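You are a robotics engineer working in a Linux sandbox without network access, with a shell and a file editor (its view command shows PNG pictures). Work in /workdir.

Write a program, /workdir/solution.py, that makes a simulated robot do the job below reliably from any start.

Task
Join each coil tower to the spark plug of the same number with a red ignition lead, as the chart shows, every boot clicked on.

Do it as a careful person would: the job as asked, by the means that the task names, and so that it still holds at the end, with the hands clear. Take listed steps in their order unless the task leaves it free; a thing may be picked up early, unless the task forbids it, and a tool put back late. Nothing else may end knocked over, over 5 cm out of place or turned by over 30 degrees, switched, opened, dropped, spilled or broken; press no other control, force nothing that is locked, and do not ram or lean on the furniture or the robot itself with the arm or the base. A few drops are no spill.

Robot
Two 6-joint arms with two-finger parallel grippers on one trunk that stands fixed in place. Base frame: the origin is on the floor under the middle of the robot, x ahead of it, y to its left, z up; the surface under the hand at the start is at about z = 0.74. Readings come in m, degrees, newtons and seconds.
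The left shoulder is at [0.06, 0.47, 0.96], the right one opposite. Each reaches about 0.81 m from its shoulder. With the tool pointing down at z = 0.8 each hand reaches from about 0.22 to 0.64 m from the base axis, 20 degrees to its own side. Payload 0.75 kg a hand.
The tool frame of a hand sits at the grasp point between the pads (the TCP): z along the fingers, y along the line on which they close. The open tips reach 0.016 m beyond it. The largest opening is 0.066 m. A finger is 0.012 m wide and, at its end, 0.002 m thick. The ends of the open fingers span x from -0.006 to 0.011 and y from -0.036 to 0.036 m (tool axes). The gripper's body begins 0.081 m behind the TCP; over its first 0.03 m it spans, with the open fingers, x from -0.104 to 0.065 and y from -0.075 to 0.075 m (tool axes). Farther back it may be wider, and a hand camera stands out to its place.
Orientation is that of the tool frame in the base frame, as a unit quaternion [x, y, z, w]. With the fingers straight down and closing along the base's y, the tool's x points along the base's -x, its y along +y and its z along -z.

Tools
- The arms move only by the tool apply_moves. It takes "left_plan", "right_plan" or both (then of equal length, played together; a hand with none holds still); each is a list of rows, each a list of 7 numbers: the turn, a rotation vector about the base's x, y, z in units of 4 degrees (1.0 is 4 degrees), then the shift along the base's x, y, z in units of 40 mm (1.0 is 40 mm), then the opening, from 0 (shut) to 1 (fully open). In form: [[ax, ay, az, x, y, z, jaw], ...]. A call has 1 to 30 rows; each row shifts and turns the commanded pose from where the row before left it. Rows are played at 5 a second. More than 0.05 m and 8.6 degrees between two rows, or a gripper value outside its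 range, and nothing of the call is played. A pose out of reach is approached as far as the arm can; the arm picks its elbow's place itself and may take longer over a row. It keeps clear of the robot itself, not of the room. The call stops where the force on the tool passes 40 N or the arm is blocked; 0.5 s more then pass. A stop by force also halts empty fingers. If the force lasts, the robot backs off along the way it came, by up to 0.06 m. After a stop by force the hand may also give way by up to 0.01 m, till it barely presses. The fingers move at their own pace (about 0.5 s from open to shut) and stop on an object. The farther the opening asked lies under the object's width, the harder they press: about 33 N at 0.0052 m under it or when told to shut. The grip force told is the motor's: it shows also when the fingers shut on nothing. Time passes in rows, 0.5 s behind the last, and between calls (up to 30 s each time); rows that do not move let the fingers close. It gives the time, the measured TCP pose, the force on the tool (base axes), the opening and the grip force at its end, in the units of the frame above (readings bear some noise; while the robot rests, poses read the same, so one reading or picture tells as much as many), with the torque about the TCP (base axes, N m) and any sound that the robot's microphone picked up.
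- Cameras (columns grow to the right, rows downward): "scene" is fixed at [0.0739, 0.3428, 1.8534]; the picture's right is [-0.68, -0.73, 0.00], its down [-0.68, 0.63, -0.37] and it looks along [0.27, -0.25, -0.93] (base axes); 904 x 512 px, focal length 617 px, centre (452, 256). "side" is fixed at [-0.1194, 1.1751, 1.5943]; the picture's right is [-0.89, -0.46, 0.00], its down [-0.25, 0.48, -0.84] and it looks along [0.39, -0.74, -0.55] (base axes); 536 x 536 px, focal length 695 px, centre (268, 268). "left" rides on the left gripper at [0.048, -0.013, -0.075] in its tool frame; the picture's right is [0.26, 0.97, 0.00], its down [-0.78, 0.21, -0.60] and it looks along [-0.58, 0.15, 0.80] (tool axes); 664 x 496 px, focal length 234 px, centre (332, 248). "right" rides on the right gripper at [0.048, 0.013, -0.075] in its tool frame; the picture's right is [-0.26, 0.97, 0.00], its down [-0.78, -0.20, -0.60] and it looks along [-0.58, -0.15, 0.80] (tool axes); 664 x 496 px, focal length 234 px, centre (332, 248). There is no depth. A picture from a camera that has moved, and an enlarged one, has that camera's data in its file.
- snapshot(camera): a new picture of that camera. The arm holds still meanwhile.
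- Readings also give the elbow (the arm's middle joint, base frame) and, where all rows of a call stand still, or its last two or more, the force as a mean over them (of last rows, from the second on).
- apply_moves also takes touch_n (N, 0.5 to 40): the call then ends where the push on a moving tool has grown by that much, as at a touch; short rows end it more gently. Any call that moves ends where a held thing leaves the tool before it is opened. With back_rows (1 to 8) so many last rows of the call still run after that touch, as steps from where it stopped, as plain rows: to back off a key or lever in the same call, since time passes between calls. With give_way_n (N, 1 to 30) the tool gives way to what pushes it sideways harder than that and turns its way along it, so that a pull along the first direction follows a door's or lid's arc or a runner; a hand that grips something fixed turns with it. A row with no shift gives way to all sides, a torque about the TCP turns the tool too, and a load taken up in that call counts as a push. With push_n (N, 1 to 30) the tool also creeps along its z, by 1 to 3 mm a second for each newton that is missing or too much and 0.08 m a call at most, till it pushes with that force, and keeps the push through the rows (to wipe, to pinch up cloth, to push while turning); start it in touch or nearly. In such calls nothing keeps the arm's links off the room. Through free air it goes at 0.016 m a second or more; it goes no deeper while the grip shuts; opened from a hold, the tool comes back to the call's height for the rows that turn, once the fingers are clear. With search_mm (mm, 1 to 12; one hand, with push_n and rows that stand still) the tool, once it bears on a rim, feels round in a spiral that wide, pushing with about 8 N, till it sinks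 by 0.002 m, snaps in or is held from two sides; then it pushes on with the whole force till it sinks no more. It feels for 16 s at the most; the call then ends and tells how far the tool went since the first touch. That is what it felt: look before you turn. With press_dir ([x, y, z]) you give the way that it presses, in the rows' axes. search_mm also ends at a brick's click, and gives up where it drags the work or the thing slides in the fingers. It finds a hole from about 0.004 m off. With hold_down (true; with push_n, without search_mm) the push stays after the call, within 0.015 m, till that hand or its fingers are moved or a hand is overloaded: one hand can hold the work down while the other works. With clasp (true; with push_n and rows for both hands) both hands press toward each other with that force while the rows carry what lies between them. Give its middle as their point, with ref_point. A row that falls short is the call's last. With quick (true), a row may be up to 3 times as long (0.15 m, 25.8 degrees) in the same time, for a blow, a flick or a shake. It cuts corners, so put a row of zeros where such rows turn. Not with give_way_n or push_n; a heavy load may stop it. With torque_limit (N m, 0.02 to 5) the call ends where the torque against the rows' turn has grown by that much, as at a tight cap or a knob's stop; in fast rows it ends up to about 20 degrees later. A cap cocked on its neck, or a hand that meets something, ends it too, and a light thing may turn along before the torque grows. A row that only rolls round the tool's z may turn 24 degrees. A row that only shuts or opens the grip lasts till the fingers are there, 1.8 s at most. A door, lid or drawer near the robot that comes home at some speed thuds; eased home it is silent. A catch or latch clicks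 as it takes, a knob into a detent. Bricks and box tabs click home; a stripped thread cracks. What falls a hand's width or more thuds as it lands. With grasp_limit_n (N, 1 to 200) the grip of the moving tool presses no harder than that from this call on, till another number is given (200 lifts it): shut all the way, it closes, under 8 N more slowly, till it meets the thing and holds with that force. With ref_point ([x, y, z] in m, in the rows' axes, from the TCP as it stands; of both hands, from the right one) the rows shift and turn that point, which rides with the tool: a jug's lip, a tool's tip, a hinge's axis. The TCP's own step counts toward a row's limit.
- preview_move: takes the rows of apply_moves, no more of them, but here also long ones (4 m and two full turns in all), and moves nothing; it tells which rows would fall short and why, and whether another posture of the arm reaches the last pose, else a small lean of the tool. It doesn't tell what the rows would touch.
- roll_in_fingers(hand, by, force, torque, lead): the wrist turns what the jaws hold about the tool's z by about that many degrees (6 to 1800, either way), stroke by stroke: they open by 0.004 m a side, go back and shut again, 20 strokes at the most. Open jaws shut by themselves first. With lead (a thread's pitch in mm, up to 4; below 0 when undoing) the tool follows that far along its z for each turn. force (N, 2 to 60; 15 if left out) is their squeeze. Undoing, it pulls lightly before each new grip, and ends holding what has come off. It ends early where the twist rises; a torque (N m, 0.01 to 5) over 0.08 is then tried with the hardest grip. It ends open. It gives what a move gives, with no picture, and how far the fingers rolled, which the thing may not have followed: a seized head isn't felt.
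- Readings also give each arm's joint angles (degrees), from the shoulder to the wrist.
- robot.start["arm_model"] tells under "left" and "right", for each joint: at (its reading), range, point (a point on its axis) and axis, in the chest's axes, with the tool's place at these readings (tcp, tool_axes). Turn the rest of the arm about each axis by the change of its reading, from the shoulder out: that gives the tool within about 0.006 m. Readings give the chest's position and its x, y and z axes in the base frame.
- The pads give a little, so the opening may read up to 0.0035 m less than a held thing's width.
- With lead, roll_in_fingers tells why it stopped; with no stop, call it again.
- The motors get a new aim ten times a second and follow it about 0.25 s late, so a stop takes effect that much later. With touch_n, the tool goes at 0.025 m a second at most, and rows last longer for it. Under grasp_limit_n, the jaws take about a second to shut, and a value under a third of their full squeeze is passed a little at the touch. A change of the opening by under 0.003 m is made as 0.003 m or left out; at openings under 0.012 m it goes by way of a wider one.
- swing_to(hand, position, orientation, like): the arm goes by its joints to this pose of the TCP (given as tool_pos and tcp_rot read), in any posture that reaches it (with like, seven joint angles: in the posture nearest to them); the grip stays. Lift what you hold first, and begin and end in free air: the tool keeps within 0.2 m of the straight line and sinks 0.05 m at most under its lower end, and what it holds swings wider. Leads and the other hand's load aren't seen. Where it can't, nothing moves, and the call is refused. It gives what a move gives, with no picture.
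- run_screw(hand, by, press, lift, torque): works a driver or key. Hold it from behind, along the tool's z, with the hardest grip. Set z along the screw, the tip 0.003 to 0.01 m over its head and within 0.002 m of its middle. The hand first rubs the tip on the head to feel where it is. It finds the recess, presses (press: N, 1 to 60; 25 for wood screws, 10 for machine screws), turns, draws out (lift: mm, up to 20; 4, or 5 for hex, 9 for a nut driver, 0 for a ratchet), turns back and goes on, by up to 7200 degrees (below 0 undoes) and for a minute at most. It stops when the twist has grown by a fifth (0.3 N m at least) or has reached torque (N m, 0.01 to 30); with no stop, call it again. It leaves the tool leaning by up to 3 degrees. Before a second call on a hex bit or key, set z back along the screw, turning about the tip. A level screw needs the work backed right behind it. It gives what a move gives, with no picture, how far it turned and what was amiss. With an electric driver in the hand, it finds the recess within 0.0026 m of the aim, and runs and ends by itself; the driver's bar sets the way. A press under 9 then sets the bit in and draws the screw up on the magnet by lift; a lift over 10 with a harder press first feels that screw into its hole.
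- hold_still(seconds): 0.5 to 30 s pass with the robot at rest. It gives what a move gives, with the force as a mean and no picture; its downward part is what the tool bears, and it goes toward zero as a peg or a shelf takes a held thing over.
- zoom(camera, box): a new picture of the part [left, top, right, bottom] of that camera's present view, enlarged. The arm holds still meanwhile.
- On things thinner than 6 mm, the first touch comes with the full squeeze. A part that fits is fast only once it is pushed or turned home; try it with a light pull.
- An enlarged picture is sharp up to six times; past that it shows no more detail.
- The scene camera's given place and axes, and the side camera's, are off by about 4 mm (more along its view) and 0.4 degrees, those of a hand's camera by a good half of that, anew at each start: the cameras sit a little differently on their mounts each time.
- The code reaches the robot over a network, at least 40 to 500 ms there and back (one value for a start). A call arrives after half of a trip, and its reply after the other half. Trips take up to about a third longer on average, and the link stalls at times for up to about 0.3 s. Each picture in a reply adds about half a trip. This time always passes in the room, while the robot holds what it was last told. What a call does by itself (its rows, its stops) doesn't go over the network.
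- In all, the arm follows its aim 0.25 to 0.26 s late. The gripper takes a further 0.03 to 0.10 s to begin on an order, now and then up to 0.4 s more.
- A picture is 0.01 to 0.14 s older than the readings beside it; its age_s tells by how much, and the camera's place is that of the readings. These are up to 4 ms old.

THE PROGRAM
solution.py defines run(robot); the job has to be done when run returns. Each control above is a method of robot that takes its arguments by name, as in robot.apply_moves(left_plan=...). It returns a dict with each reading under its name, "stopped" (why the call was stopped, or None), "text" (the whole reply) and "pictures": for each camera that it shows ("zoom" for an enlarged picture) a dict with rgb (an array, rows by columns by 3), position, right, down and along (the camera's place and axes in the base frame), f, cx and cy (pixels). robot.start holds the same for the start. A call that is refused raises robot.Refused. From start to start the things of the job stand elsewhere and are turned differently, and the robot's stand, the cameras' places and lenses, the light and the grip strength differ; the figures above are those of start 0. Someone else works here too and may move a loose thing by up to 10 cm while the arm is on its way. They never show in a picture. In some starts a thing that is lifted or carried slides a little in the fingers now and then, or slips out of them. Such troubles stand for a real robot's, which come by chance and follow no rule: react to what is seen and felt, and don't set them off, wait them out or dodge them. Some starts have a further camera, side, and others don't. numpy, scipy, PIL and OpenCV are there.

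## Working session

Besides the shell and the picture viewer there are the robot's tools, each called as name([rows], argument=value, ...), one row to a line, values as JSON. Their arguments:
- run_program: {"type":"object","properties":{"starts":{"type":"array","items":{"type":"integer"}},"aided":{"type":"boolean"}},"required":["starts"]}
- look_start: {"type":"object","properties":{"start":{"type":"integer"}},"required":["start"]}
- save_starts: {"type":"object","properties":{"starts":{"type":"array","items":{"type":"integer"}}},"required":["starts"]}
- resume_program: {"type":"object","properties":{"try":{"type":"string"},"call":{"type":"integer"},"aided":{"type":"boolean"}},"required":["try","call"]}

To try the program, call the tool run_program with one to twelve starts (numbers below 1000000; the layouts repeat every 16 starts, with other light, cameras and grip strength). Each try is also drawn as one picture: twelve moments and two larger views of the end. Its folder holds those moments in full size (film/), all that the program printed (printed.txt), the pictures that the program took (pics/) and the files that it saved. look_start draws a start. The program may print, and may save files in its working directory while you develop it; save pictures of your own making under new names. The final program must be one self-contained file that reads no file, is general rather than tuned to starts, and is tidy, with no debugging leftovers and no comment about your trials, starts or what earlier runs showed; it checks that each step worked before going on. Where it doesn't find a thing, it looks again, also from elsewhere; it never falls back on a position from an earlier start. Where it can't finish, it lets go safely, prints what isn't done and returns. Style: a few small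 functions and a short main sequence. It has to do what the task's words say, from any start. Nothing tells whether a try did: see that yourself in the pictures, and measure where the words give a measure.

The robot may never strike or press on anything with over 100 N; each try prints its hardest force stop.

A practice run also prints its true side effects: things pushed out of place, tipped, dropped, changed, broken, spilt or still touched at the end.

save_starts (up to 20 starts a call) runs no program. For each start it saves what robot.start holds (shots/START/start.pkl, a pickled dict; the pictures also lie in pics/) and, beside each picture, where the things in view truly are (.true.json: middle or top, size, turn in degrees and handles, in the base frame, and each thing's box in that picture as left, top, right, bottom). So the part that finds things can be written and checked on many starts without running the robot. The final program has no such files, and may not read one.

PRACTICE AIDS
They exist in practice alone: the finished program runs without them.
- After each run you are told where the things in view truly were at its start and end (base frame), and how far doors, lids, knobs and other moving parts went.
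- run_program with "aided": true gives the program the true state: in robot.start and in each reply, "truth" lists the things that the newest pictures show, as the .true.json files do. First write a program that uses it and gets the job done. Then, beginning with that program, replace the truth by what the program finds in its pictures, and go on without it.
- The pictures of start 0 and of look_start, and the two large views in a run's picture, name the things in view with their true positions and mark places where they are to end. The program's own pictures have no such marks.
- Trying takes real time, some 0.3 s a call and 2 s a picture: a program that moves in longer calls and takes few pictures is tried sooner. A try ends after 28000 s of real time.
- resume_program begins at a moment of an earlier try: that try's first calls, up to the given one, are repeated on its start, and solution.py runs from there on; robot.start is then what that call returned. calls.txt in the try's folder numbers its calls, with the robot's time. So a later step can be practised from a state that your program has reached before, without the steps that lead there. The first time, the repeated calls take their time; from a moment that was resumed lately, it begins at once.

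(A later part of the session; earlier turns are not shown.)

```bash
cd /workdir && cat src/00_head.py src/30_hand.py src/90_main.py && cat mk.sh && cat dev/t24.py
```

```text
"""Joins each coil tower to the spark plug of the same number with an ignition lead."""
from collections import deque, namedtuple
from contextlib import suppress
from itertools import permutations, product

import cv2
import numpy as np
from numpy.linalg import inv, norm
from scipy.optimize import linear_sum_assignment
from scipy.spatial.transform import Rotation

MM = 0.001
EDGE_NOISE = 2.0




# ---------------------------------------------------------------- hands

DOWN = frame(axes=np.diag([-1.0, 1, -1]))
FULL_OPENING, WRIST, LINK, REACH = 0.066, 0.2, 0.303, 0.57
JOINT_STIFFNESS, MOST_BEND = np.array([78, 210, 1, 235, 60, 100, 10]), np.radians(6.7)  # N m a radian
OFFSET_DOUBT = np.diag(np.r_[np.radians([2] * 7), [3 * MM] * 3] ** 2)
SIGHT_DOUBT = np.diag(np.r_[[1.5 * MM] * 3, np.radians([0.4] * 3)] ** 2)


class Trouble(Exception):
    """A step did not work."""


def tool_pose(position, yaw=0.0, pitch=0.0, roll=0.0):
    """The fingers point down, then forward by pitch, then to the left by roll."""
    return frame(position, heading(yaw, pitch, roll)) @ DOWN


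def raised(pose, height):
    return frame([0, 0, height]) @ pose


def ahead(pose, distance):
    return pose @ frame([distance, 0, 0])


def fixed_cameras(robot):
    return [camera for camera in ("scene", "side") if camera in robot.start["pictures"]]


def snapshot(robot, camera):
    return Picture(robot.snapshot(camera=camera)["pictures"][camera])


def enlarged(robot, camera, lens, pixel, zoom):
    half = lens.size / zoom / 2
    centre = np.clip(pixel, half, lens.size - half)
    box = [int(value) for value in np.r_[centre - half, centre + half]]
    return Picture(robot.zoom(camera=camera, box=box)["pictures"]["zoom"])


class Hand:
    """One hand. Its readings lie off the truth by offsets of the joints, which are learnt from views of the rig."""

    def __init__(self, robot, name):
        self.robot, self.name, self.reply, self.snapped = robot, name, robot.start, False
        self.side = 1 if name == "left" else -1
        self.shoulder = np.array([0.06, 0.47 * self.side, 0.96])
        self.jaw, self.lead, self.trim = min(1.0, self.opening / FULL_OPENING), np.zeros(6), np.zeros(6)
        self.offsets, self.doubt = np.zeros(10), OFFSET_DOUBT
        self.model = robot.start["arm_model"][name]
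        self.lens = Picture(robot.start["pictures"][name])
        self.mount = self.find_mount()

    def reading(self, key):
        return np.array(self.reply[f"{self.name}_{key}"])

    @property
    def read_pose(self):
        return frame(self.reading("tool_pos"), Rotation.from_quat(self.reading("tcp_rot")).as_matrix())

    @property
    def slopes(self):
        """How the tool shifts and turns with each joint's offset, and with a shift of the whole arm."""
        return np.c_[self.links()[1].T, np.eye(6, 3)]

    @property
    def bias(self):
        return self.slopes @ self.offsets + self.trim

    @property
    def pose(self):
        return moved(self.read_pose, self.bias)

    @property
    def opening(self):
        return float(self.reading("gripper_width"))

    def stretch(self, pose):
        """The distance from the shoulder to the wrist with the tool at a pose."""
        return norm(place(pose, [0, 0, -WRIST]) - self.shoulder)

    def wrist_bend(self, pose):
        """How far the tool points down from the line of the forearm. Near 0 the wrist spins round."""
        way = place(pose, [0, 0, -WRIST]) - self.shoulder
        out = unit(way * [1, 1, 0])
        forearm = np.arctan2(-way[2], way @ out) + np.arccos(min(1, norm(way) / (2 * LINK)))
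        return np.degrees(np.arctan2(-pose[2, 2], pose[:3, 2] @ out) - forearm)

    def twist(self, pose):
        """The tool's yaw from the arm's own bearing: about what the last joint has to turn."""
        return (yaw_of(pose[:3, 1]) - yaw_of(pose[:3, 3] - self.shoulder) + 90) % 360 - 180

    def unwound_yaw(self, pose):
        return yaw_of(pose[:3, 3] - self.shoulder) + self.twist(pose)

    def links(self, bend=0):
        """The tool's pose with the joints bent from their readings, and how it moves for a turn of each."""
        pose, axes, points = np.eye(4), [], []
        angles = np.radians(self.reading("joint angles") - self.model["at"]) + bend
        for axis, point, angle in zip(np.array(self.model["axis"]), np.array(self.model["point"]), angles):
            axes.append(pose[:3, :3] @ axis)
            points.append(place(pose, point))
            pose = pose @ frame(point, turn(axis * angle)) @ frame(-point)
        pose = pose @ frame(self.model["tcp"])
        return pose, np.c_[np.cross(axes, pose[:3, 3] - points), axes]

    def find_mount(self):
        """The camera's true pose in the tool's frame, from where it sees the fingers."""
        fingers = finger_shapes(self.opening)
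        tool, _ = search(fingers, pose_grid(self.pose, 6 * MM * np.eye(3), MM), self.lens, blur=3)
        fit = refine(fingers, tool, [(self.lens, None)], [3 * MM] * 3 + [0.4] * 3, self.pose, (5, 4, 3, 3))
        return inv(fit.pose) @ self.lens.pose

    def look(self, point, zoom):
        """An enlarged picture round a point, and the pixels in it that the fingers hide."""
        self.lens.pose = self.pose @ self.mount
        picture = enlarged(self.robot, self.name, self.lens, self.lens.pixels(point), zoom)
        picture.pose = self.lens.pose
        return picture, cover(finger_shapes(self.opening), self.pose, picture, int(picture.f / 90))

    def error(self, seen, true):
        """How far the hand is from where it is thought to be, if a thing is seen off its true pose."""
        return gap(self.pose, true @ inv(seen) @ self.pose)

    def learn(self, error):
        gain = self.doubt @ self.slopes.T @ inv(self.slopes @ self.doubt @ self.slopes.T + SIGHT_DOUBT)
        self.offsets, self.doubt = self.offsets + gain @ error, self.doubt - gain @ self.slopes @ self.doubt

    def hears(self, sound):
        return sound in str(self.reply.get("heard"))

    def order(self, control, **arguments):
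        try:
            self.reply = control(**arguments)
        except self.robot.Refused as refusal:
            raise Trouble(refusal) from refusal
        self.snapped |= self.hears("snap")
        if self.reply["stopped"]:
            self.lead = np.zeros(6)
            raise Trouble(self.reply["stopped"])

    def play(self, steps, **options):
        """Plays steps of shift (m) and turn (radians)."""
        rows = [[*np.degrees(step[3:]) / 4, *step[:3] / 0.04, self.jaw] for step in steps]
        self.order(self.robot.apply_moves, **{f"{self.name}_plan": np.array(rows).tolist()}, **options)

    def move(self, goal, pace=0.03):
        """Goes straight to a pose, by no more than pace metres a row."""
        target = moved(goal, -self.bias)
        way = gap(self.read_pose, target)
        spin = np.radians(self.unwound_yaw(goal) - self.unwound_yaw(self.pose))
        count = int(np.ceil(max(norm(way[:3]) / pace, norm(way[3:]) / min(4 * pace, 0.14), 0.5)))
        if abs(spin) > 2 or count > 30:
            self.move(moved(self.pose, np.r_[way[:3], [0, 0, spin] if abs(spin) > 2 else way[3:]] / 2), pace)
            return self.move(goal, pace)
        self.play([way / count] * count)
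        if norm(gap(self.read_pose, target) * np.repeat([1, WRIST], 3)) > 0.05:
            raise Trouble(f"the {self.name} hand falls short")

    def grip(self, opening):
        self.jaw = min(1.0, opening / FULL_OPENING)
        self.play([np.zeros(6)])

    def exert(self, force, shift=(0, 0, 0)):
        """Sets the command as far ahead of a tool that is held up as the soft joints need for a force."""
        pose, levers = self.links()
        lead = gap(pose, self.links(np.clip(levers[:, :3] @ force / JOINT_STIFFNESS, -MOST_BEND, MOST_BEND))[0])
        way, self.lead = lead - self.lead + np.r_[shift, 0, 0, 0], lead
        count = 2 + int(norm(way[:3]) / 0.015)
        self.play([way / count] * count)

    def touch_down(self, pose):
        """Sinks to a pose; where that is on the table, it feels its way over the last stretch."""
        self.move(raised(pose, 0.022), 0.01)
        self.move(raised(pose, 0.008), 0.005)
        if pose[2, 3] > TABLE + 0.03:
            return self.move(raised(pose, -0.003), 0.004)
        with suppress(Trouble):
            self.play([np.zeros(6)] * 8, push_n=2, press_dir=[0, 0, -1])

    def rise(self, height):
        if self.pose[2, 3] < height - 0.01:
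            self.move(raised(self.pose, height - self.pose[2, 3]), 0.02)

    def come_over(self, pose):
        """Goes to a place over a pose, by a way that keeps clear of the rig and the shoulder."""
        self.rise(0.92)
        if (self.pose[0, 3] < 0.2) != (pose[0, 3] < 0.2) and max(abs(self.pose[1, 3]), abs(pose[1, 3])) > 0.3:
            self.move(tool_pose([0.3, 0.25 * self.side, 0.97], 0, 15), 0.04)
        self.move(raised(pose, max(0, 0.92 - pose[2, 3])), 0.04)

    def park(self):
        """Goes out of the way of the other hand and of the scene camera, and turns a flipped forearm back."""
        rest = tool_pose([0.06, 0.2 * self.side, 1.0], 0, 10)
        if abs(self.reading("joint angles")[4]) > 100:
            with suppress(Trouble):
                self.rise(0.98)
            self.order(self.robot.swing_to, hand=self.name, position=rest[:3, 3].tolist(), like=self.model["at"],
                       orientation=Rotation.from_matrix(rest[:3, :3]).as_quat().tolist())
        if norm(gap(self.pose, rest)[:3]) > 0.04:
            self.come_over(rest)


# ---------------------------------------------------------------- the job

STRAY_COST, RESTING_COST = 20, 6
PATIENCE, MOST_IDLE, MOST_STEPS = 5, 14, 70


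def quarters(robot, hands):
    """The scene camera's view in four enlarged parts, each with the pixels that the hands hide."""
    lens = Picture(robot.start["pictures"]["scene"])
    pictures = [enlarged(robot, "scene", lens, lens.size * middle, 2) for middle in product((0.25, 0.75), repeat=2)]
    grippers = [Part(place(hand.pose, GRIPPER), None, "gripper") for hand in hands]
    return [(picture, cover(grippers, np.eye(4), picture, 16)) for picture in pictures]


def peek(hand, rig):
    """A hand's view of the table round its end of the rig."""
    spot = place(rig.pose, [0.06, 0.24 * hand.side, -POST_HEIGHT])
    hand.jaw = 1.0
    hand.come_over(tool_pose(spot + [-0.1, 0, 0.2], 0, 15))
    view = hand.look(spot, 1.5)
    hand.park()
    return view


def survey(robot, hands, rig):
    """A map of the table. Where boots are missing, the hands fill in what the rig hides."""
    view = Overview(quarters(robot, hands), rig)
    if len(view.boots) < sum(not post.booted for post in rig.posts):
        peeks = [peek(hand, rig) for hand in hands]
        view = Overview(quarters(robot, hands) + peeks, rig)
    note("view", view, robot)  # DEV
    return view


def partner(rig, view, anchor, kind):
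    """The loose boot on the lead that hangs from a post, if it shows, and by how much it beats the next best.
    A boot that still rests where it did before this lead was begun is less likely."""
    own, other = ([boot for boot in view.boots if boot.kind is wanted] for wanted in (anchor.kind, kind))
    ends = [Boot(anchor.kind, anchor.seated)] + own
    count = len(rig.open_pairs())
    costs = np.array([view.links(end, other) for end in ends])
    costs[0] += [RESTING_COST * any(norm(gap(boot.pose, old.pose)[:2]) < 0.006 for old in rig.resting.get(count, ())) for boot in other]
    rest, totals = np.minimum(costs[1:], STRAY_COST) - STRAY_COST, []
    for index, cost in enumerate([*costs[0], STRAY_COST * (3 if len(other) >= count else 1)]):
        others = rest[:, np.arange(len(other)) != index]
        totals.append(cost + others[linear_sum_assignment(others)].sum())
    note("partner", view, ends, other, costs, totals)  # DEV
    best = int(np.argmin(totals))
    return (other[best], np.delete(totals, best).min() - totals[best]) if best < len(other) else (None, 0)


def move_boot(rig, view, grasp, idle, anchor=None):
    """Seats a boot on its post, or lays it where that can be done next."""
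    hand, post = grasp.hand, grasp.errand.post
    goal = post.tool_for(hand, grasp.held, -0.07) if grasp.seats else choose_place(rig, view, grasp, anchor, idle)
    note("goal", grasp, post, goal)  # DEV
    pick(rig, view, grasp)
    carry(rig, grasp, goal, anchor)
    if grasp.seats:
        seat(hand, rig, post, grasp.held)
    else:
        hand.touch_down(goal)
    release(hand)


def lay_anew(rig, view, grasp):
    """Takes a lead that gives trouble off the table or its post, and lays it down afresh, grey boot left of black."""
    hand, post = grasp.hand, grasp.errand.post
    wish = place(rig.pose, [-0.04, 0.44 * hand.side if hand.side == post.kind.side else 0, 0])
    goal = choose_place(rig, view, grasp._replace(errand=grasp.errand._replace(wish=wish)), None, 0)
    note("goal", grasp._replace(seats=False), post, goal)  # DEV
    if post.booted:
        take_on_post(hand, grasp.tool)
        pull_off(hand, post, grasp.held)
    else:
        pick(rig, view, grasp)
    rig.resting.clear()
    hoist(rig, hand, goal)
    hand.touch_down(goal)
    release(hand)


def begin_lead(hands, rig, view, idle):
    """Moves a boot of a loose lead."""
    rig.resting.setdefault(len(rig.open_pairs()), view.boots)
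    options = []
    for errand in first_errands(rig, *choose_lead(rig, view, idle)):
        options += grasps(hands, errand, [*boot_spots(view, errand.boot), *lead_spots(view, errand.boot)], idle)
    grasp = best_grasp(rig, options)
    if not grasp:
        raise Trouble("the lead is not to be had")
    if (idle + 1) % PATIENCE or grasp.back:
        move_boot(rig, view, grasp, idle)
    else:
        lay_anew(rig, view, grasp)


def finish_lead(hands, rig, view, anchor, idle):
    """Moves the loose boot of the lead that hangs from a post; it is seated only once it is surely that lead's."""
    post = next(post for post in rig.posts if post.number == anchor.number and post is not anchor)
    boot, margin = partner(rig, view, anchor, post.kind)
    errand = boot and Errand(boot, post, None if margin > (4 if idle < 3 else 1) else boot.pose[:3, 3] + [0, 0.06 * post.kind.side, 0])
    grasp = boot and best_grasp(rig, grasps(hands, errand, boot_spots(view, boot), idle))
    if grasp and idle < PATIENCE:
        return move_boot(rig, view, grasp, idle, anchor)
    hand, held = anchor.hands[0], usual_hold(anchor.kind)
    errand = Errand(Boot(anchor.kind, anchor.seated), anchor)
    lay_anew(rig, view, Grasp(hand, errand, anchor.tool_for(hand, held, anchor.kind.seat), held, 0, False))


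def advance(robot, hands, rig, idle):
    """Does the next step of the job; idle counts the steps since a boot last went on or off."""
    stuck = [post for post in rig.posts if post.booted and not post.clicked]
    anchors = [post for pair in rig.open_pairs() for post in pair.values() if post.booted]
    if not rig.posts:
        rig.find(robot, hands)
    elif not rig.posts[0].number:
        rig.read(hands)
    elif stuck:
        press_on(stuck[0])
    elif anchors:
        finish_lead(hands, rig, survey(robot, hands, rig), anchors[0], idle)
    else:
        begin_lead(hands, rig, survey(robot, hands, rig), idle)


def run(robot):
    hands, rig = [Hand(robot, name) for name in ("left", "right")], Rig()
    state, idle = None, 0
    for step in range(MOST_STEPS + 1):
        for hand in hands:
            withdraw(hand, rig)
        rig.check(robot, hands)
        before, state = state, [(post.number, post.booted, post.clicked) for post in rig.posts]
        idle = idle + 1 if state == before else 0
        missing = [str(post) for post in rig.posts if not post.clicked] if rig.posts else ["any post"]
        if not missing or idle == MOST_IDLE or step == MOST_STEPS:
            break
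        try:
            advance(robot, hands, rig, idle)
        except Trouble as trouble:
            print(trouble)
    print("Not done: no boot is clicked onto " + ", ".join(missing) if missing else "All four leads are clicked on.")
#!/bin/sh
# mk.sh eN : dev build with logger ; mk.sh : final build
cd /workdir
if [ -n "$1" ]; then cat src/*.py | sed 's/^def run(robot):/def real_run(robot):/' > solution.py; cat dev/logger.py dev/$1.py >> solution.py; else cat src/*.py | grep -v "# DEV$" > solution.py; fi
python3 -m py_compile solution.py && wc -l solution.py
exec(open('/workdir/dev/lib.py').read())
K={k.name:k for k in KINDS}
def load(c):
    p=Picture.__new__(Picture); p.rgb=c['rgb'].astype(np.float32); p.size=np.array(p.rgb.shape[1::-1]); p.pose,p.f,p.centre=c['cam']
    return p,np.unpackbits(c['hid'])[:p.size.prod()].reshape(p.size[::-1])>0
def new(c,picture,hidden):
    shape,guess,pad=boot_shape(K[c['kind']],c['opening']),c['guess'],place(c['tool'],PAD)
    fits=[]
    for angle in range(-18,19,6):
        pose=frame(pad,turn(guess[:3,1]*np.radians(angle)))@frame(-pad)@guess
        pose,_=search(shape,pose_grid(pose,[guess[:3,0]*0.014,guess[:3,2]*0.008],MM),picture,hidden,picture.f/130,150)
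        fits.append(refine(shape,pose,[(picture,hidden)],[4*MM,MM,3*MM,0.01,4,1.5]))
    return shape,fits
def rel(A,B): D=inv(A)@B; return np.r_[D[:3,3]*1000,ypr(D)[:2]].round(1)
if __name__=='__main__':
    n=0; D=[]; t=time.time()
    for f in sorted(glob.glob('/workdir/dev/held/*.pkl')):
        for c in pickle.load(open(f,'rb')):
            if c['tag']!='held': continue
            p,h=load(c); shape,fits=new(c,p,h); fit=max(fits,key=lambda f:f.share); d=rel(c['pose'],fit.pose); D.append([*d,c['share'],fit.share])
            if c['share']<.62 or abs(d[2])>1.2 or abs(d[4])>2.5: print(f[-14:-4],c['call'],c['kind'],round(c['share'],2),'->',round(fit.share,2),rel(c['guess'],fit.pose),'old',rel(c['guess'],c['pose']),np.round([x.share for x in fits],2))
    D=np.array(D); print(len(D),(time.time()-t)/len(D),np.percentile(D[:,-1],[0,2,10,50]),np.percentile(D[:,-2],[0,2,10,50]),np.percentile(abs(D[:,:5]),[50,90],axis=0))
```

```bash
cd /workdir && cat src/10_vision.py src/20_models.py
```

```text
# ---------------------------------------------------------------- geometry

def turn(vector):
    """Rotation matrix of a rotation vector."""
    return cv2.Rodrigues(np.asarray(vector, float))[0]


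def turn_of(matrix):
    """Rotation vector of a rotation matrix."""
    return Rotation.from_matrix(matrix).as_rotvec()


def frame(position=(0, 0, 0), axes=np.eye(3)):
    pose = np.eye(4)
    pose[:3, :3], pose[:3, 3] = axes, position
    return pose


def heading(yaw, pitch=0.0, roll=0.0):
    """Axes whose x points along yaw, raised by pitch, and rolled about itself (degrees)."""
    return Rotation.from_euler("ZXY", [yaw, roll, -pitch], degrees=True).as_matrix()


def yaw_of(vector):
    return np.degrees(np.arctan2(vector[1], vector[0]))


def place(pose, points):
    return np.asarray(points, float) @ pose[:3, :3].T + pose[:3, 3]


def gap(pose, goal):
    """The shift and the turn, in base axes, that take a pose to a goal."""
    return np.r_[goal[:3, 3] - pose[:3, 3], turn_of(goal[:3, :3] @ pose[:3, :3].T)]


def moved(pose, way):
    return frame(pose[:3, 3] + way[:3], turn(way[3:]) @ pose[:3, :3])


def unit(vector):
    return vector / np.maximum(norm(vector, axis=-1, keepdims=True), 1e-12)


class Picture:
    """A picture with the pose and lens of its camera; pixel centres lie at whole numbers."""

    def __init__(self, data):
        self.rgb = data["rgb"].astype(np.float32)
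        self.size = np.array(self.rgb.shape[1::-1])
        self.f, self.centre = data["f"], np.array([data["cx"], data["cy"]]) - 0.5
        axes = np.column_stack([data["right"], data["down"], data["along"]])
        self.pose = frame(data["position"], Rotation.from_matrix(axes).as_matrix())

    def local(self, points):
        return (np.asarray(points) - self.pose[:3, 3]) @ self.pose[:3, :3]

    def pixels(self, points):
        local = self.local(points)
        return self.centre + self.f * local[..., :2] / np.maximum(local[..., 2:], 1e-4)

    def holds(self, pixels, margin=0):
        return ((pixels >= margin) & (pixels <= self.size - 1 - margin)).all(-1)

    def blurred(self, sigma):
        return cv2.GaussianBlur(self.rgb, (0, 0), sigma)


def sample(image, pixels):
    """The image's values at a two-dimensional array of pixel positions."""
    return cv2.remap(image, pixels.astype(np.float32), None, cv2.INTER_LINEAR, borderMode=cv2.BORDER_REPLICATE)


# ---------------------------------------------------------------- fitting outlines to pictures

# A part is a convex solid or a flat polygon. Its cue lists the changes of colour that may be
# met on leaving it; a part without a cue only hides others. Later parts hide earlier ones.
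Part = namedtuple("Part", "points cue name flat", defaults=[False])
Edges = namedtuple("Edges", "points normals cues names")
Fit = namedtuple("Fit", "pose share spread")

LIGHTER, GREENER, YELLOWER = np.array([[1 / 3, 1 / 3, 1 / 3], [-1.5, 2, -0.5], [0.5, 0.5, -1]])
BRIGHT, DARK, RED, BRASS = ([cue] * 4 for cue in (-LIGHTER, LIGHTER, GREENER / 2, -YELLOWER))
NEUTRAL = [GREENER, -GREENER / 2, LIGHTER / 2, -LIGHTER / 2]
DULL = [GREENER, -GREENER / 2, LIGHTER / 2, LIGHTER / 2]


def outline(parts, pose, picture, hidden=None, spacing=4):
    """The visible points of the parts' outlines, with their outward normals in the picture."""
    owner = np.full(picture.size[::-1], -1, np.int16)
    ranks, found = {}, []
    for part in parts:
        world = place(pose, part.points[:, :3])
        corners = picture.pixels(world)
        if picture.local(world)[:, 2].min() < 0.004 or (corners.max(0) < 0).any() or (corners.min(0) > picture.size).any():
            continue
        ring = np.arange(len(corners)) if part.flat else cv2.convexHull(corners.astype(np.float32), returnPoints=False)[:, 0]
        if cv2.contourArea(corners[ring].astype(np.float32), True) < 0:
            ring = ring[::-1]
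        rank = ranks.setdefault(part.name, len(ranks))
        cv2.fillPoly(owner, [np.round(corners[ring] * 4).astype(np.int32)], rank, shift=2)
        if part.cue is not None:
            sides = corners[np.roll(ring, -1)] - corners[ring]
            ends = np.r_[0, np.cumsum(norm(sides, axis=1))]
            along = np.arange(spacing / 2, ends[-1], spacing)
            side = np.searchsorted(ends, along) - 1
            share = ((along - ends[side]) / np.diff(ends)[side])[:, None]
            points = part.points[ring[side]] * (1 - share) + part.points[np.roll(ring, -1)[side]] * share
            found.append((points, unit(sides[side])[:, ::-1] * [1, -1], np.tile(part.cue, (len(side), 1, 1)), np.full(len(side), rank)))
    if not found:
        return Edges(np.zeros((0, 3)), np.zeros((0, 2)), np.zeros((0, 4, 3)), np.array([], str))
    if hidden is not None:
        owner[hidden] = len(ranks)
    points, normals, cues, rank = map(np.concatenate, zip(*found))
    pixels = picture.pixels(place(pose, points[:, :3]))
    inner, outer = (owner[tuple(np.clip(np.round(pixels + k * normals), 0, picture.size - 1).astype(int).T[::-1])] for k in (-1, 2))
    seen = picture.holds(pixels, 4) & (inner <= rank) & (outer < rank)
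    return Edges(points[seen], normals[seen], cues[seen].astype(np.float32), np.array(list(ranks))[rank[seen]])


def cover(parts, pose, picture, margin=0):
    """The pixels that convex parts take up."""
    mask = np.zeros(picture.size[::-1], np.uint8)
    for part in parts:
        corners = np.clip(picture.pixels(place(pose, part.points[:, :3])), -3e4, 3e4)
        cv2.fillConvexPoly(mask, cv2.convexHull(np.round(corners).astype(np.int32)), 1)
    return cv2.dilate(mask, np.ones((2 * margin + 1,) * 2, np.uint8)) > 0


def contrast(inside, outside, cues):
    """How strongly the colour changes from inside to outside in a way that the cues allow."""
    change = ((outside - inside) @ cues.transpose(0, 2, 1)).max(-1)
    return change / ((inside + outside).mean(-1, keepdims=True).mean(1) / 2 + 25)


def search(parts, poses, picture, hidden=None, blur=2.0, count=250):
    """Of poses that lie close together, the one whose outline suits the picture best, and its score."""
    edges = outline(parts, poses[len(poses) // 2], picture)
    if len(edges.points) < 10:
        return poses[len(poses) // 2], 0.0
    pick = slice(None, None, 1 + len(edges.points) // count)
    points, step, cues = edges.points[pick], edges.normals[pick, None] * blur, edges.cues[pick]
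    image, scores = picture.blurred(blur / 2), []
    shown = np.ones(image.shape[:2], np.float32) if hidden is None else np.float32(~hidden)
    for batch in np.array_split(poses, 1 + len(poses) // 2000):
        pixels = picture.pixels((batch[:, :3, :3] @ points.T + batch[:, :3, 3:]).transpose(2, 0, 1))
        inside, outside = sample(image, pixels - step), sample(image, pixels + step)
        change = ((outside - inside) @ cues.transpose(0, 2, 1)).max(-1) / ((inside + outside).mean(-1) / 2 + 25)
        seen = sample(shown, pixels) * picture.holds(pixels)
        scores.append((np.tanh(change / 0.3) * seen).mean(0) / np.maximum(seen.mean(0), 0.7))
    scores = np.concatenate(scores)
    return poses[scores.argmax()], scores.max()


def pose_grid(pose, shifts, step, turns=(0,), axis=(0, 0, 1)):
    """Poses round a given one: shifted along up to three base vectors and turned about its origin."""
    offsets = np.zeros((1, 3))
    for shift in np.asarray(shifts, float):
        count = int(round(norm(shift) / step))
        offsets = (offsets[:, None] + np.linspace(-1, 1, 2 * count + 1)[:, None] * shift).reshape(-1, 3)
    poses = np.array([frame(pose[:3, 3], turn(np.radians(angle) * np.asarray(axis)) @ pose[:3, :3]) for angle in turns])
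    poses = np.repeat(poses, len(offsets), 0)
    poses[:, :3, 3] += np.tile(offsets, (len(turns), 1))
    return poses


def swings(picture, most):
    """Turns of the room about a camera, by up to so many degrees about each of its axes."""
    angles = np.arange(-most, most + 0.1, 0.75)
    turns = np.tile(np.eye(4), (len(angles) ** 2 * len(angles[::2]), 1, 1))
    turns[:, :3, :3] = Rotation.from_rotvec(list(product(angles, angles, angles[::2])), degrees=True).as_matrix()
    return picture.pose @ turns @ inv(picture.pose)


def match(edges, pose, picture, image, reach):
    """For each outline point: the pixel of the picture's edge near it, and that edge's weight."""
    pixels = picture.pixels(place(pose, edges.points[:, :3]))
    offsets = np.arange(-reach - 2, reach + 2.1, 0.5)
    line = pixels[:, None] + offsets[:, None] * edges.normals[:, None]
    across = edges.normals[:, None, ::-1] * [1, -1]
    colours = sum(sample(image, line + k * across) for k in (-1.5, 0, 1.5)) / 3
    strength = contrast(colours[:, :-6], colours[:, 6:], edges.cues)
    before, middle, after = strength[:, :-2], strength[:, 1:-1], strength[:, 2:]
    offsets = offsets[4:-4]
    merit = np.where((middle > before) & (middle >= after), middle, 0) * np.exp(-0.7 * (offsets / reach) ** 2)
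    best = np.arange(len(pixels)), merit.argmax(1)
    bend = np.minimum(before[best] - 2 * middle[best] + after[best], -1e-6)
    offset = offsets[best[1]] + 0.25 * np.clip((before[best] - after[best]) / bend, -1, 1)
    return pixels + offset[:, None] * edges.normals, np.clip((merit[best] - 0.04) / 0.16, 0, 1)


def refine(parts, start, views, sigma, prior=None, reaches=(8, 5, 3, 3)):
    """Fits a pose to the edges in (picture, hidden) views. sigma: how far it may differ from the
    prior, as shifts (m) along and turns (degrees) about its own axes."""
    pose, prior = start, start if prior is None else prior
    firmness = np.diag(1 / np.r_[sigma[:3], np.radians(sigma[3:])] ** 2)
    images = [picture.blurred(0.8) for picture, _ in views]
    for reach in reaches:
        sets = []
        for (picture, hidden), image in zip(views, images):
            edges = outline(parts, pose, picture, hidden)
            if len(edges.points):
                sets.append((picture, edges, *match(edges, pose, picture, image, reach)))
        if not sets:
            return Fit(start, 0.0, inv(firmness))
        for scale in reach * np.array([1, 0.6, 0.4, 0.3]):
            slope, miss, weight = map(np.concatenate, zip(*[(*misfit(pose, *s[:3]), s[3]) for s in sets]))
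            weight = weight / (1 + (miss / scale) ** 2) ** 2
            certainty = slope.T * (weight / EDGE_NOISE ** 2)
            back = inv(pose) @ prior
            spread = inv(certainty @ slope + firmness)
            step = spread @ (certainty @ miss + firmness @ np.r_[back[:3, 3], turn_of(back[:3, :3])])
            pose = pose @ frame(step[:3], turn(step[3:]))
    return Fit(pose, weight.mean(), spread)


def misfit(pose, picture, edges, targets):
    """How the outline points move along their normals as the pose changes, and how far they have to."""
    points = edges.points[:, :3]
    world = place(pose, points)
    local = picture.local(world)
    slope = np.c_[edges.normals, -(edges.normals * local[:, :2]).sum(1) / local[:, 2]] * picture.f / local[:, 2:]
    slope = slope @ picture.pose[:3, :3].T @ pose[:3, :3]
    return np.c_[slope, np.cross(points, slope)], ((targets - picture.pixels(world)) * edges.normals).sum(1)




# ---------------------------------------------------------------- shapes (mm)

# The rig's x is the way a boot is pushed, from the tips of the posts; its z is 0 at their axes.
TABLE, POST_HEIGHT = 0.74, 0.05
Kind = namedtuple("Kind", "name side posts face seat radius length hold profile")
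GREY = Kind("tower", 1, (165, 125, 85, 45), 27.9, 0.0207, 0.0096, 0.044, 0.020,
            [(0, 10.1), (3.1, 10.2), (4.2, 9.6), (29.4, 9.6), (31.1, 10.2), (33, 10.2), (40, 5.2), (44, 4.8)])
BLACK = Kind("plug", -1, (-35, -80, -125, -170), 51.8, 0.030, 0.0086, 0.060, 0.034,
             [(0, 9.1), (3.2, 9.2), (4.2, 8.6), (45.2, 8.6), (46.7, 9.3), (48.7, 9.3), (56, 5.2), (60, 4.8)])
KINDS = GREY, BLACK
DIGITS = {
    1: [(-1.6, 9.8), (-6.3, 6.8), (-6.3, 3.6), (-1.6, 6.4), (-1.6, -6.7), (-6.4, -6.7), (-6.4, -9.7), (7, -9.7),
        (7, -6.7), (2.4, -6.7), (2.4, 9.8)],
    2: [(-3.9, 9), (-5.8, 7.2), (-6.8, 4.1), (-3.1, 3.9), (-2.3, 5.8), (-0.2, 6.7), (1.8, 5.9), (2.3, 4.2), (1.4, 2),
        (-4, -2.8), (-6, -5.3), (-7.1, -7.3), (-7.1, -9.8), (6.3, -9.8), (6.3, -6.7), (-2.5, -6.7), (-1.1, -4.8),
        (4, -0.5), (5.6, 1.7), (6.2, 4.5), (5.4, 7.4), (3.7, 8.9), (-0.3, 9.9)],
    3: [(-0.3, 9.9), (-3.7, 9.2), (-6, 7.4), (-6.9, 4.5), (-3.2, 4.2), (-2.3, 6.2), (-0.3, 6.8), (1.6, 5.9), (2.2, 4.2),
        (1.3, 2.3), (-2.4, 1.8), (-2.4, -1.3), (0.4, -1.5), (2, -2.3), (2.6, -4), (1.6, -6), (-0.6, -6.6), (-2.6, -5.8),
        (-3.5, -3.7), (-7.4, -4.1), (-6.4, -7.1), (-4.3, -8.9), (-0.5, -9.8), (3.6, -9), (5.8, -6.9), (6.5, -3.9),
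        (5.5, -1.3), (2.5, 0.2), (5.2, 2), (6.1, 4.7), (5.4, 7.4), (3.4, 9.2)],
    4: [(0.9, 9.9), (-7.6, -2.7), (-7.6, -5.7), (1.2, -5.7), (1.2, -9.8), (5, -9.8), (5, -5.7), (7.6, -5.7), (7.6, -2.7),
        (5, -2.7), (5, 9.9)]}


def block(x, y, z, rounding=0):
    corners = np.array(list(product(x, y, z)), float)
    inward = np.sign(corners.mean(0) - corners)[:, None]
    arc = unit(np.array(list(product(range(3), repeat=3))[1:], float)) if rounding else np.zeros((1, 3))
    return (corners[:, None] + rounding * inward * (1 - arc)).reshape(-1, 3) * MM


def turned(profile, y=0):
    """A solid of revolution about x, from (x, radius) pairs."""
    angles = np.arange(32) * np.pi / 16
    return np.concatenate([np.c_[np.full(32, x), y + r * np.cos(angles), r * np.sin(angles)] for x, r in profile]) * MM


def digit_shape(kind, y, number):
    points = np.array(DIGITS[number])
    corners = np.c_[np.full(len(points), kind.face), y - 0.2 - points[:, 0], 29.8 + points[:, 1]] * MM
    return Part(corners, BRIGHT if kind is GREY else DARK, f"digit {y}", True)


def rig_shape(numbers):
    """The rig; numbers maps the y of a post to the digit over it, where that is known."""
    spans = [(y, y + 51.1) for y in np.arange(-4, 4) * 51.1]
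    parts = [Part(block((24.5, 124), span, (-49.8, -41.4)), DULL, "base") for span in spans]
    parts += [Part(block((84, 90.2), span, (-41.4, 71.4)), RED, "back") for span in spans]
    parts += [Part(block((84, 84), (-85, 85), (53.2, 69.4)), BRIGHT, "label"),
              Part(block((51.8, 84), (-194.6, -9.9), (-41.4, 46), 3.2), NEUTRAL, "head"),
              Part(block((27.9, 84), (20.2, 189.6), (-41.4, 45.9), 6), DULL, "coil"),
              Part(block((39, 74), (50, 159), (45.9, 51)), None, "lid")]
    parts += [digit_shape(kind, y, numbers[y]) for kind in KINDS for y in kind.posts if y in numbers]
    for y in GREY.posts:
        parts += [Part(turned([(4.4, 4.7), (7.3, 6.2), (20.7, 6.2)], y), BRIGHT, f"post {y}"),
                  Part(turned([(0, 2.6), (0.5, 3), (4.4, 3)], y), BRASS, f"tip {y}")]
    for y in BLACK.posts:
        parts += [Part(turned([(4.2, 3.3), (9.7, 5.2), (36.2, 5.2)], y), BRIGHT, f"post {y}"),
                  Part(turned([(-2, 3.2), (4.2, 3.2)], y), None, f"tip {y}")]
    return parts


def boot_shape(kind, opening=1.0):
    """A boot, squashed to the jaws' opening, and the start of its lead. x points out of its mouth."""
    rings, squash = [(-x, r) for x, r in kind.profile], min(1, (opening + 0.3 * MM) / (2 * kind.radius))
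    parts = [Part(turned(rings[a:b]) * [1, squash, 1], NEUTRAL, "boot") for a, b in ((0, 3), (2, 4), (3, 7), (6, 8))]
    return parts + [Part(turned([(rings[-1][0], 3.8), (rings[-1][0] - 10, 4.5)]), None, "lead")]


def finger_shapes(opening):
    """Both fingers in the tool's frame."""
    blade = np.array([(-1.9, 0, 15.2), (7.9, 0, 15.2), (-1.9, 2.2, 15.2), (7.9, 2.2, 15.2), (18.9, 5.7, -38.5),
                      (18.9, 24.9, -38.5), (-25.2, 6.1, -53.3), (-25.2, 26.2, -53.3)]) * MM
    knuckle = turned([(7.1, 8.9), (26.2, 8.9)])[:, [1, 0, 2]] + np.array([18.1, 0, -50.6]) * MM
    pieces = (blade, DULL), (knuckle, DULL), (block((-22, 19.5), (6, 26.2), (-72, -55)), None)
    return [Part((points + [0, opening / 2, 0]) * [1, side, 1], cue, f"finger {side}")
            for side in (-1, 1) for points, cue in pieces]
```

```bash
cd /workdir && cat src/40_rig.py src/50_overview.py
```

```text
# ---------------------------------------------------------------- the rig

PAD = np.array([3, 0, 8]) * MM
PITCH, FAR_PITCH, MOST_LEAN = 22, 30, 28


def grasp_pose(spot, pitch=PITCH, roll=0):
    """The tool's pose that has a spot on a boot or lead between the finger tips."""
    return spot @ tool_pose((0, 0, 0), 0, pitch, roll) @ frame(-PAD)


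def usual_hold(kind, pitch=PITCH):
    """A boot's pose in the tool's frame."""
    return inv(grasp_pose(frame([-kind.hold, 0, 0]), pitch))


def leaning(boot, lean, held):
    """The tool's pose that has a held boot at a pose, rolled about the boot's axis."""
    return boot @ frame(axes=heading(0, 0, lean)) @ inv(held)


class Post:
    """A tower or plug: its pose at the tip, the hands that reach it, and how much its number looks like each digit."""

    def __init__(self, kind, y, rig, hands):
        self.kind, self.y, self.pose = kind, y, rig @ frame([0, y * MM, 0])
        self.seated = ahead(self.pose, kind.seat)
        near, far = sorted(hands, key=self.distance)
        self.hands = [near, far] if self.lean(far, usual_hold(kind, FAR_PITCH)) <= MOST_LEAN else [near]
        self.ratings = self.number = None
        self.booted = self.clicked = False

    def __str__(self):
        return f"{self.kind.name} {self.number or '?'}"

    def distance(self, hand):
        return norm(hand.shoulder - self.pose[:3, 3])

    def depth(self, boot):
        return place(inv(self.pose), boot[:3, 3])[0]

    def lean(self, hand, held):
        """How far a hand has to lean to press a held boot home."""
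        home = ahead(self.pose, self.kind.seat + 0.005)
        return next((lean for lean in range(0, 40, 2)
                     if hand.stretch(leaning(home, -hand.side * lean, held)) < REACH + lean * 0.4 * MM), 40)

    def tool_for(self, hand, held, depth):
        """The tool's pose that has a held boot so deep on the post."""
        return leaning(ahead(self.pose, depth), -hand.side * self.lean(hand, held), held)


class Rig:
    """The coil and the plugs on their stand."""

    def __init__(self):
        self.pose, self.posts, self.resting = None, [], {}

    def find(self, robot, hands):
        shape, middle = rig_shape({}), frame([0.5, 0, TABLE + POST_HEIGHT])
        poses = pose_grid(middle, [[0.14, 0, 0], [0, 0.2, 0]], 5 * MM, range(-16, 17, 2))
        for camera in fixed_cameras(robot):
            picture = snapshot(robot, camera)
            pose, score = search(shape, poses, picture, blur=2.5, count=150)
            if score > 0.5:
                self.pose = refine(shape, pose, [(picture, None)], [0.02, 0.02, MM, 0.2, 0.2, 5], None, (4, 3, 2, 2)).pose
                self.posts = [Post(kind, y, self.pose, hands) for kind in KINDS for y in kind.posts]
                return
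        raise Trouble("the rig is not to be seen")

    def local(self, pose):
        return place(inv(self.pose), pose[:3, 3])

    def shape(self):
        """The rig with the digits that have been read and the boots that are on."""
        boots = [Part(turned([(-50, 14), (post.kind.seat / MM, 11)], post.y), None, "boots") for post in self.posts if post.booted]
        return rig_shape({post.y: post.number for post in self.posts if post.number}) + boots

    def sight(self, hand, spot, view, wide=False):
        """Learns a hand's offsets from a look at a spot of the rig. A wide look is also tried one post to each side."""
        for shift in ((0, 0, 0), (-0.015, 0.01, 0.01), (-0.01, -0.01, 0.02)):
            hand.move(frame(shift) @ view, 0.02)
            picture, hidden = hand.look(spot[:3, 3], 1.2 if wide else 2)
            pose, _ = search(self.shape(), swings(picture, 12 if wide else 4.5) @ self.pose, picture, hidden, picture.f / 100)
            fits = []
            for slip in (0, -0.042, 0.042) if wide else (0,):
                start = (fits[0].pose if fits else pose) @ frame([0, slip, 0])
                fits.append(refine(self.shape(), start, [(picture, hidden)], [0.02] * 3 + [5] * 3, None, (16, 12, 8, 5, 3, 3)))
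            fit = max(fits, key=lambda fit: fit.share)
            note("sight", spot, fit, picture, hidden, self, hand)  # DEV
            if fit.share > 0.55:
                hand.learn(hand.error(fit.pose, self.pose))
                return pose_grid(fit.pose, 1.5 * MM * fit.pose[:3, 1:3].T, 0.5 * MM), picture, hidden
        raise Trouble(f"the {hand.name} hand does not make out the rig")

    def tour(self, hand):
        """Has a hand look at the whole rig, then at each post that it can reach as its boot will."""
        hand.jaw, hand.offsets, hand.doubt = 1.0, np.zeros(10), OFFSET_DOUBT
        middle = self.pose @ frame([0.03, 0.1 * hand.side, 0])
        view = tool_pose(middle[:3, 3] + [-0.13, 0, 0.14], 0, 15)
        hand.come_over(view)
        self.sight(hand, middle, view, wide=True)
        for post in sorted((post for post in self.posts if hand in post.hands), key=lambda post: post.distance(hand)):
            held = usual_hold(post.kind, PITCH if hand is post.hands[0] else FAR_PITCH)
            with suppress(Trouble):
                seen = self.sight(hand, post.pose @ frame([0.02, 0, 0.01]), raised(post.tool_for(hand, held, -0.04), 0.012))
                post.ratings = post.ratings + [search([digit_shape(post.kind, post.y, number)], *seen)[1] for number in DIGITS]
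                note("digits", post)  # DEV
        hand.park()

    def read(self, hands):
        """Reads the numbers of all posts."""
        for post in self.posts:
            post.ratings = np.zeros(len(DIGITS))
        for hand in hands:
            self.tour(hand)
        if any(post.ratings.max() < 0.5 for post in self.posts):
            raise Trouble("a number is not to be made out")
        for kind in KINDS:
            posts = [post for post in self.posts if post.kind is kind]
            numbers = max(permutations(DIGITS), key=lambda order: sum(post.ratings[n - 1] for post, n in zip(posts, order)))
            for post, number in zip(posts, numbers):
                post.number = number

    def check(self, robot, hands):
        """Books a click that has been heard, and strikes off the boots in whose place the scene camera sees the table."""
        for hand in hands:
            for post in self.posts:
                post.clicked |= post.booted and hand.snapped
            hand.snapped = False
        picture = snapshot(robot, "scene")
        neutral = colour_layers(picture)[..., NEUTRAL_SHARE].copy()
        for post in self.posts:
            points = place(post.pose, np.array([[(x, 0, 0) for x in (-14, -11, -8)]]) * MM)
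            note("check", post, sample(neutral, picture.pixels(points)).mean())  # DEV
            if sample(neutral, picture.pixels(points)).mean() < 0.3:
                post.booted = post.clicked = False

    def open_pairs(self):
        """The towers and plugs of like number that are not yet joined."""
        pairs = [{post.kind.name: post for post in self.posts if post.number == number} for number in DIGITS]
        return [pair for pair in pairs if not all(post.booted for post in pair.values())]


# ---------------------------------------------------------------- the table from above

CELL, CORNER, LEAD_LEVEL = 1.5 * MM, np.array([0.1, -0.78]), TABLE + 0.007
LEAD_LENGTH, STEP = 0.495, 6 * MM
GREEN_SHARE, RED_SHARE, NEUTRAL_SHARE, LIGHT = range(4)
Boot = namedtuple("Boot", "kind pose")


def colour_layers(picture):
    """Per pixel: its shares of the table's green, of red and of neutral, and its relative brightness."""
    rgb = picture.blurred(0.8)
    hue, light = (rgb[..., 1] - rgb[..., 0]) / (rgb[..., 1] + rgb[..., 0] + 6), rgb.mean(-1)
    table = hue >= min(0.08, hue.max())
    hue = hue / max(0.1, np.median(hue[table]))
    green, red = np.clip((hue - 0.2) / 0.45, 0, 1), np.clip((-hue - 0.7) / 1.3, 0, 1)
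    return np.dstack([green, red, 1 - green - red, light / (np.median(light[table]) + 1)])


def lattice(xs, ys):
    return np.array(list(product(xs, ys)), float) * MM


def laid(points, spots):
    """Points of the plane, laid at each of many spots (x, y, yaw in radians)."""
    turned_points = (points[:, 0] + 1j * points[:, 1]) * np.exp(1j * spots[:, 2:])
    return np.dstack([turned_points.real, turned_points.imag]) + spots[:, None, :2]


class Overview:
    """A map of the table from (picture, hidden) views. What they do not show has no share of any colour."""

    def __init__(self, views, rig):
        grid = np.mgrid[:520, :1040].transpose(1, 2, 0) * CELL + CORNER
        self.layers, self.eye = np.zeros((520, 1040, 4), np.float32), views[0][0].pose[:3, 3]
        self.views = views  # DEV
        for picture, hidden in views:
            shown = ~(hidden | cover(rig.shape(), rig.pose, picture, 2))
            pixels = picture.pixels(np.dstack([grid, np.full(grid.shape[:2], LEAD_LEVEL)]))
            fresh = picture.holds(pixels, -1) & (self.layers[..., :3].sum(-1) < 0.99)
            self.layers[fresh] = sample(colour_layers(picture) * shown[..., None], pixels)[fresh]
        red = self.layers[..., RED_SHARE]
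        self.toll = (1 - 0.6 * np.clip(1 - self.layers[..., GREEN_SHARE] - red, 0, 1)
                     - np.clip(1.15 * cv2.GaussianBlur(red, (0, 0), 1), 0, 1)).clip(0).astype(np.float32)
        self.table = self.find_table()
        self.boots = self.find_boots()

    @staticmethod
    def at(image, points):
        return sample(image, (points - CORNER)[..., ::-1] / CELL)

    def find_table(self):
        """Per cell: how far it lies within the table's edge."""
        green = cv2.erode((self.layers[..., GREEN_SHARE] > 0.8).astype(np.uint8), np.ones((9, 9), np.uint8))
        inside = np.zeros_like(green)
        if green.any():
            cv2.fillConvexPoly(inside, cv2.convexHull(cv2.findNonZero(green)), 1)
        return cv2.distanceTransform(inside, cv2.DIST_L2, 3) * np.float32(CELL)

    def likeness(self, kind, spots):
        """How much each spot (x, y, yaw) looks like the middle of a boot with its lead."""
        half = kind.length / 2 / MM
        length = np.linspace(11 - half, half - 3, 6)
        body, flank, stub = (self.at(self.layers, laid(points, spots)).mean(1) for points in (
            lattice(length, (-5, 0, 5)), np.r_[lattice(length, (-14, 14)), lattice([half + 5] * 2, (-4, 4))],
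            lattice(-half - np.array([3, 6, 9, 12]), [0])))
        light = body[:, LIGHT] / (flank[:, LIGHT] + 0.05)
        shade = np.clip((light - 0.72) / 0.3 if kind is GREY else (0.72 - light) / 0.15, -1, 1)
        unseen = 1 - stub[:, :3].sum(1)
        return ((body[:, NEUTRAL_SHARE] + 0.3 * body[:, RED_SHARE] - body[:, GREEN_SHARE]).clip(0)
                * (flank[:, GREEN_SHARE] + 0.7 * flank[:, RED_SHARE] + 0.5 * (1 - flank[:, :3].sum(1)))
                * (0.1 + 0.9 * stub[:, RED_SHARE] + 0.5 * unseen) * (0.75 + 0.25 * shade))

    def find_boots(self):
        """The loose boots, the clearest first."""
        neutral, green, red = (cv2.blur(self.layers[..., layer], (size, size)) for layer, size in (
            (NEUTRAL_SHARE, 7), (GREEN_SHARE, 25), (RED_SHARE, 81)))
        middles = np.argwhere((neutral > 0.55) & (green > 0.1) & (red > 0.001) & (self.table > 0)) * CELL + CORNER
        if not len(middles):
            return []
        spots = np.c_[np.repeat(middles, 48, 0), np.tile(np.radians(np.arange(48) * 7.5), len(middles))]
        batches = np.array_split(spots, 1 + len(spots) // 10000)
        scores, boots = np.hstack([[self.likeness(kind, batch) for kind in KINDS] for batch in batches]), []
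        while scores.max() > 0.35:
            row, best = np.unravel_index(scores.argmax(), scores.shape)
            kind, (x, y, yaw) = KINDS[row], spots[best]
            note("boot", kind, spots[best], scores[:, best])  # DEV
            boots.append(Boot(kind, ahead(frame([x, y, TABLE + kind.radius], heading(np.degrees(yaw))), kind.length / 2)))
            along, across = np.abs((spots[:, :2] - [x, y]) @ heading(np.degrees(yaw))[:2, :2]).T
            scores[:, (along < kind.length / 2 + 0.008) & (across < 0.012)] = 0
        return boots

    def at_level(self, point, level):
        """The point at another height that the camera would see in the same place."""
        return self.eye + (point - self.eye) * (level - self.eye[2]) / (point[2] - self.eye[2])

    def tail(self, boot):
        """Where on the map a boot's lead begins, and its direction (radians)."""
        seen = self.at_level(place(boot.pose, [-boot.kind.length, 0, 0]), LEAD_LEVEL)
        return np.r_[seen[:2], np.radians(yaw_of(-boot.pose[:3, 0]))]

    def follow(self, boot, length):
        """Follows a lead from its boot. Yields, step by step, the likeliest paths and their costs."""
        bends = np.radians([-28, -18, -10, -4, 0, 4, 10, 18, 28])
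        start = self.tail(boot)
        paths = np.c_[laid(lattice([0], range(-4, 5, 2)), start[None])[0], np.full(5, start[2])][:, None]
        costs = np.zeros(5)
        for _ in range(int(length / STEP)):
            angles = (paths[:, -1, 2:] + bends).ravel()
            way = STEP * np.c_[np.cos(angles), np.sin(angles)]
            points = np.repeat(paths[:, -1, :2], len(bends), 0) + way
            costs = (costs[:, None] + 2.0 * bends ** 2).ravel() + self.at(self.toll, np.stack([points, points - way / 2], 1)).mean(1)
            order = costs.argsort()
            cells = np.round(np.c_[points / (3 * MM), angles % (2 * np.pi) / 0.17][order]) @ [1e6, 1e3, 1]
            keep = order[np.sort(np.unique(cells, return_index=True)[1])[:3000]]
            paths = np.concatenate([paths[keep // len(bends)], np.c_[points, angles][keep, None]], 1)
            costs = costs[keep]
            yield paths, costs

    def links(self, boot, others):
        """The cost of the best path of a lead's length from a boot to each of some others."""
        best = np.full(len(others), np.inf)
        for paths, costs in self.follow(boot, 1.15 * LEAD_LENGTH):
            excess = (paths.shape[1] - 1) * STEP / LEAD_LENGTH - 1
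            for index, end in enumerate(map(self.tail, others) if excess > -0.2 else ()):
                miss = norm(paths[:, -1, :2] - end[:2], axis=1) / STEP + 2 * (1 + np.cos(paths[:, -1, 2] - end[2]))
                total = costs + miss + (excess / 0.06) ** 2
                if total.min() < best[index]: self.dev[id(boot), index] = paths[total.argmin()].copy()  # DEV
                best[index] = min(best[index], total.min())
        return best

    def leads(self, count):
        """The boots of up to count loose leads: two each, or one where the other is hidden."""
        greys, blacks = ([boot for boot in self.boots if boot.kind is kind] for kind in KINDS)
        costs = np.array([self.links(boot, blacks) for boot in greys]).reshape(len(greys), len(blacks))
        matches = sorted(zip(*linear_sum_assignment(costs)), key=lambda match: costs[match])
        leads = [[greys[row], blacks[column]] for row, column in matches]
        return (leads + [[boot] for boot in self.boots if not any(boot is end for lead in leads for end in lead)])[:count]
    dev = {}  # DEV
```

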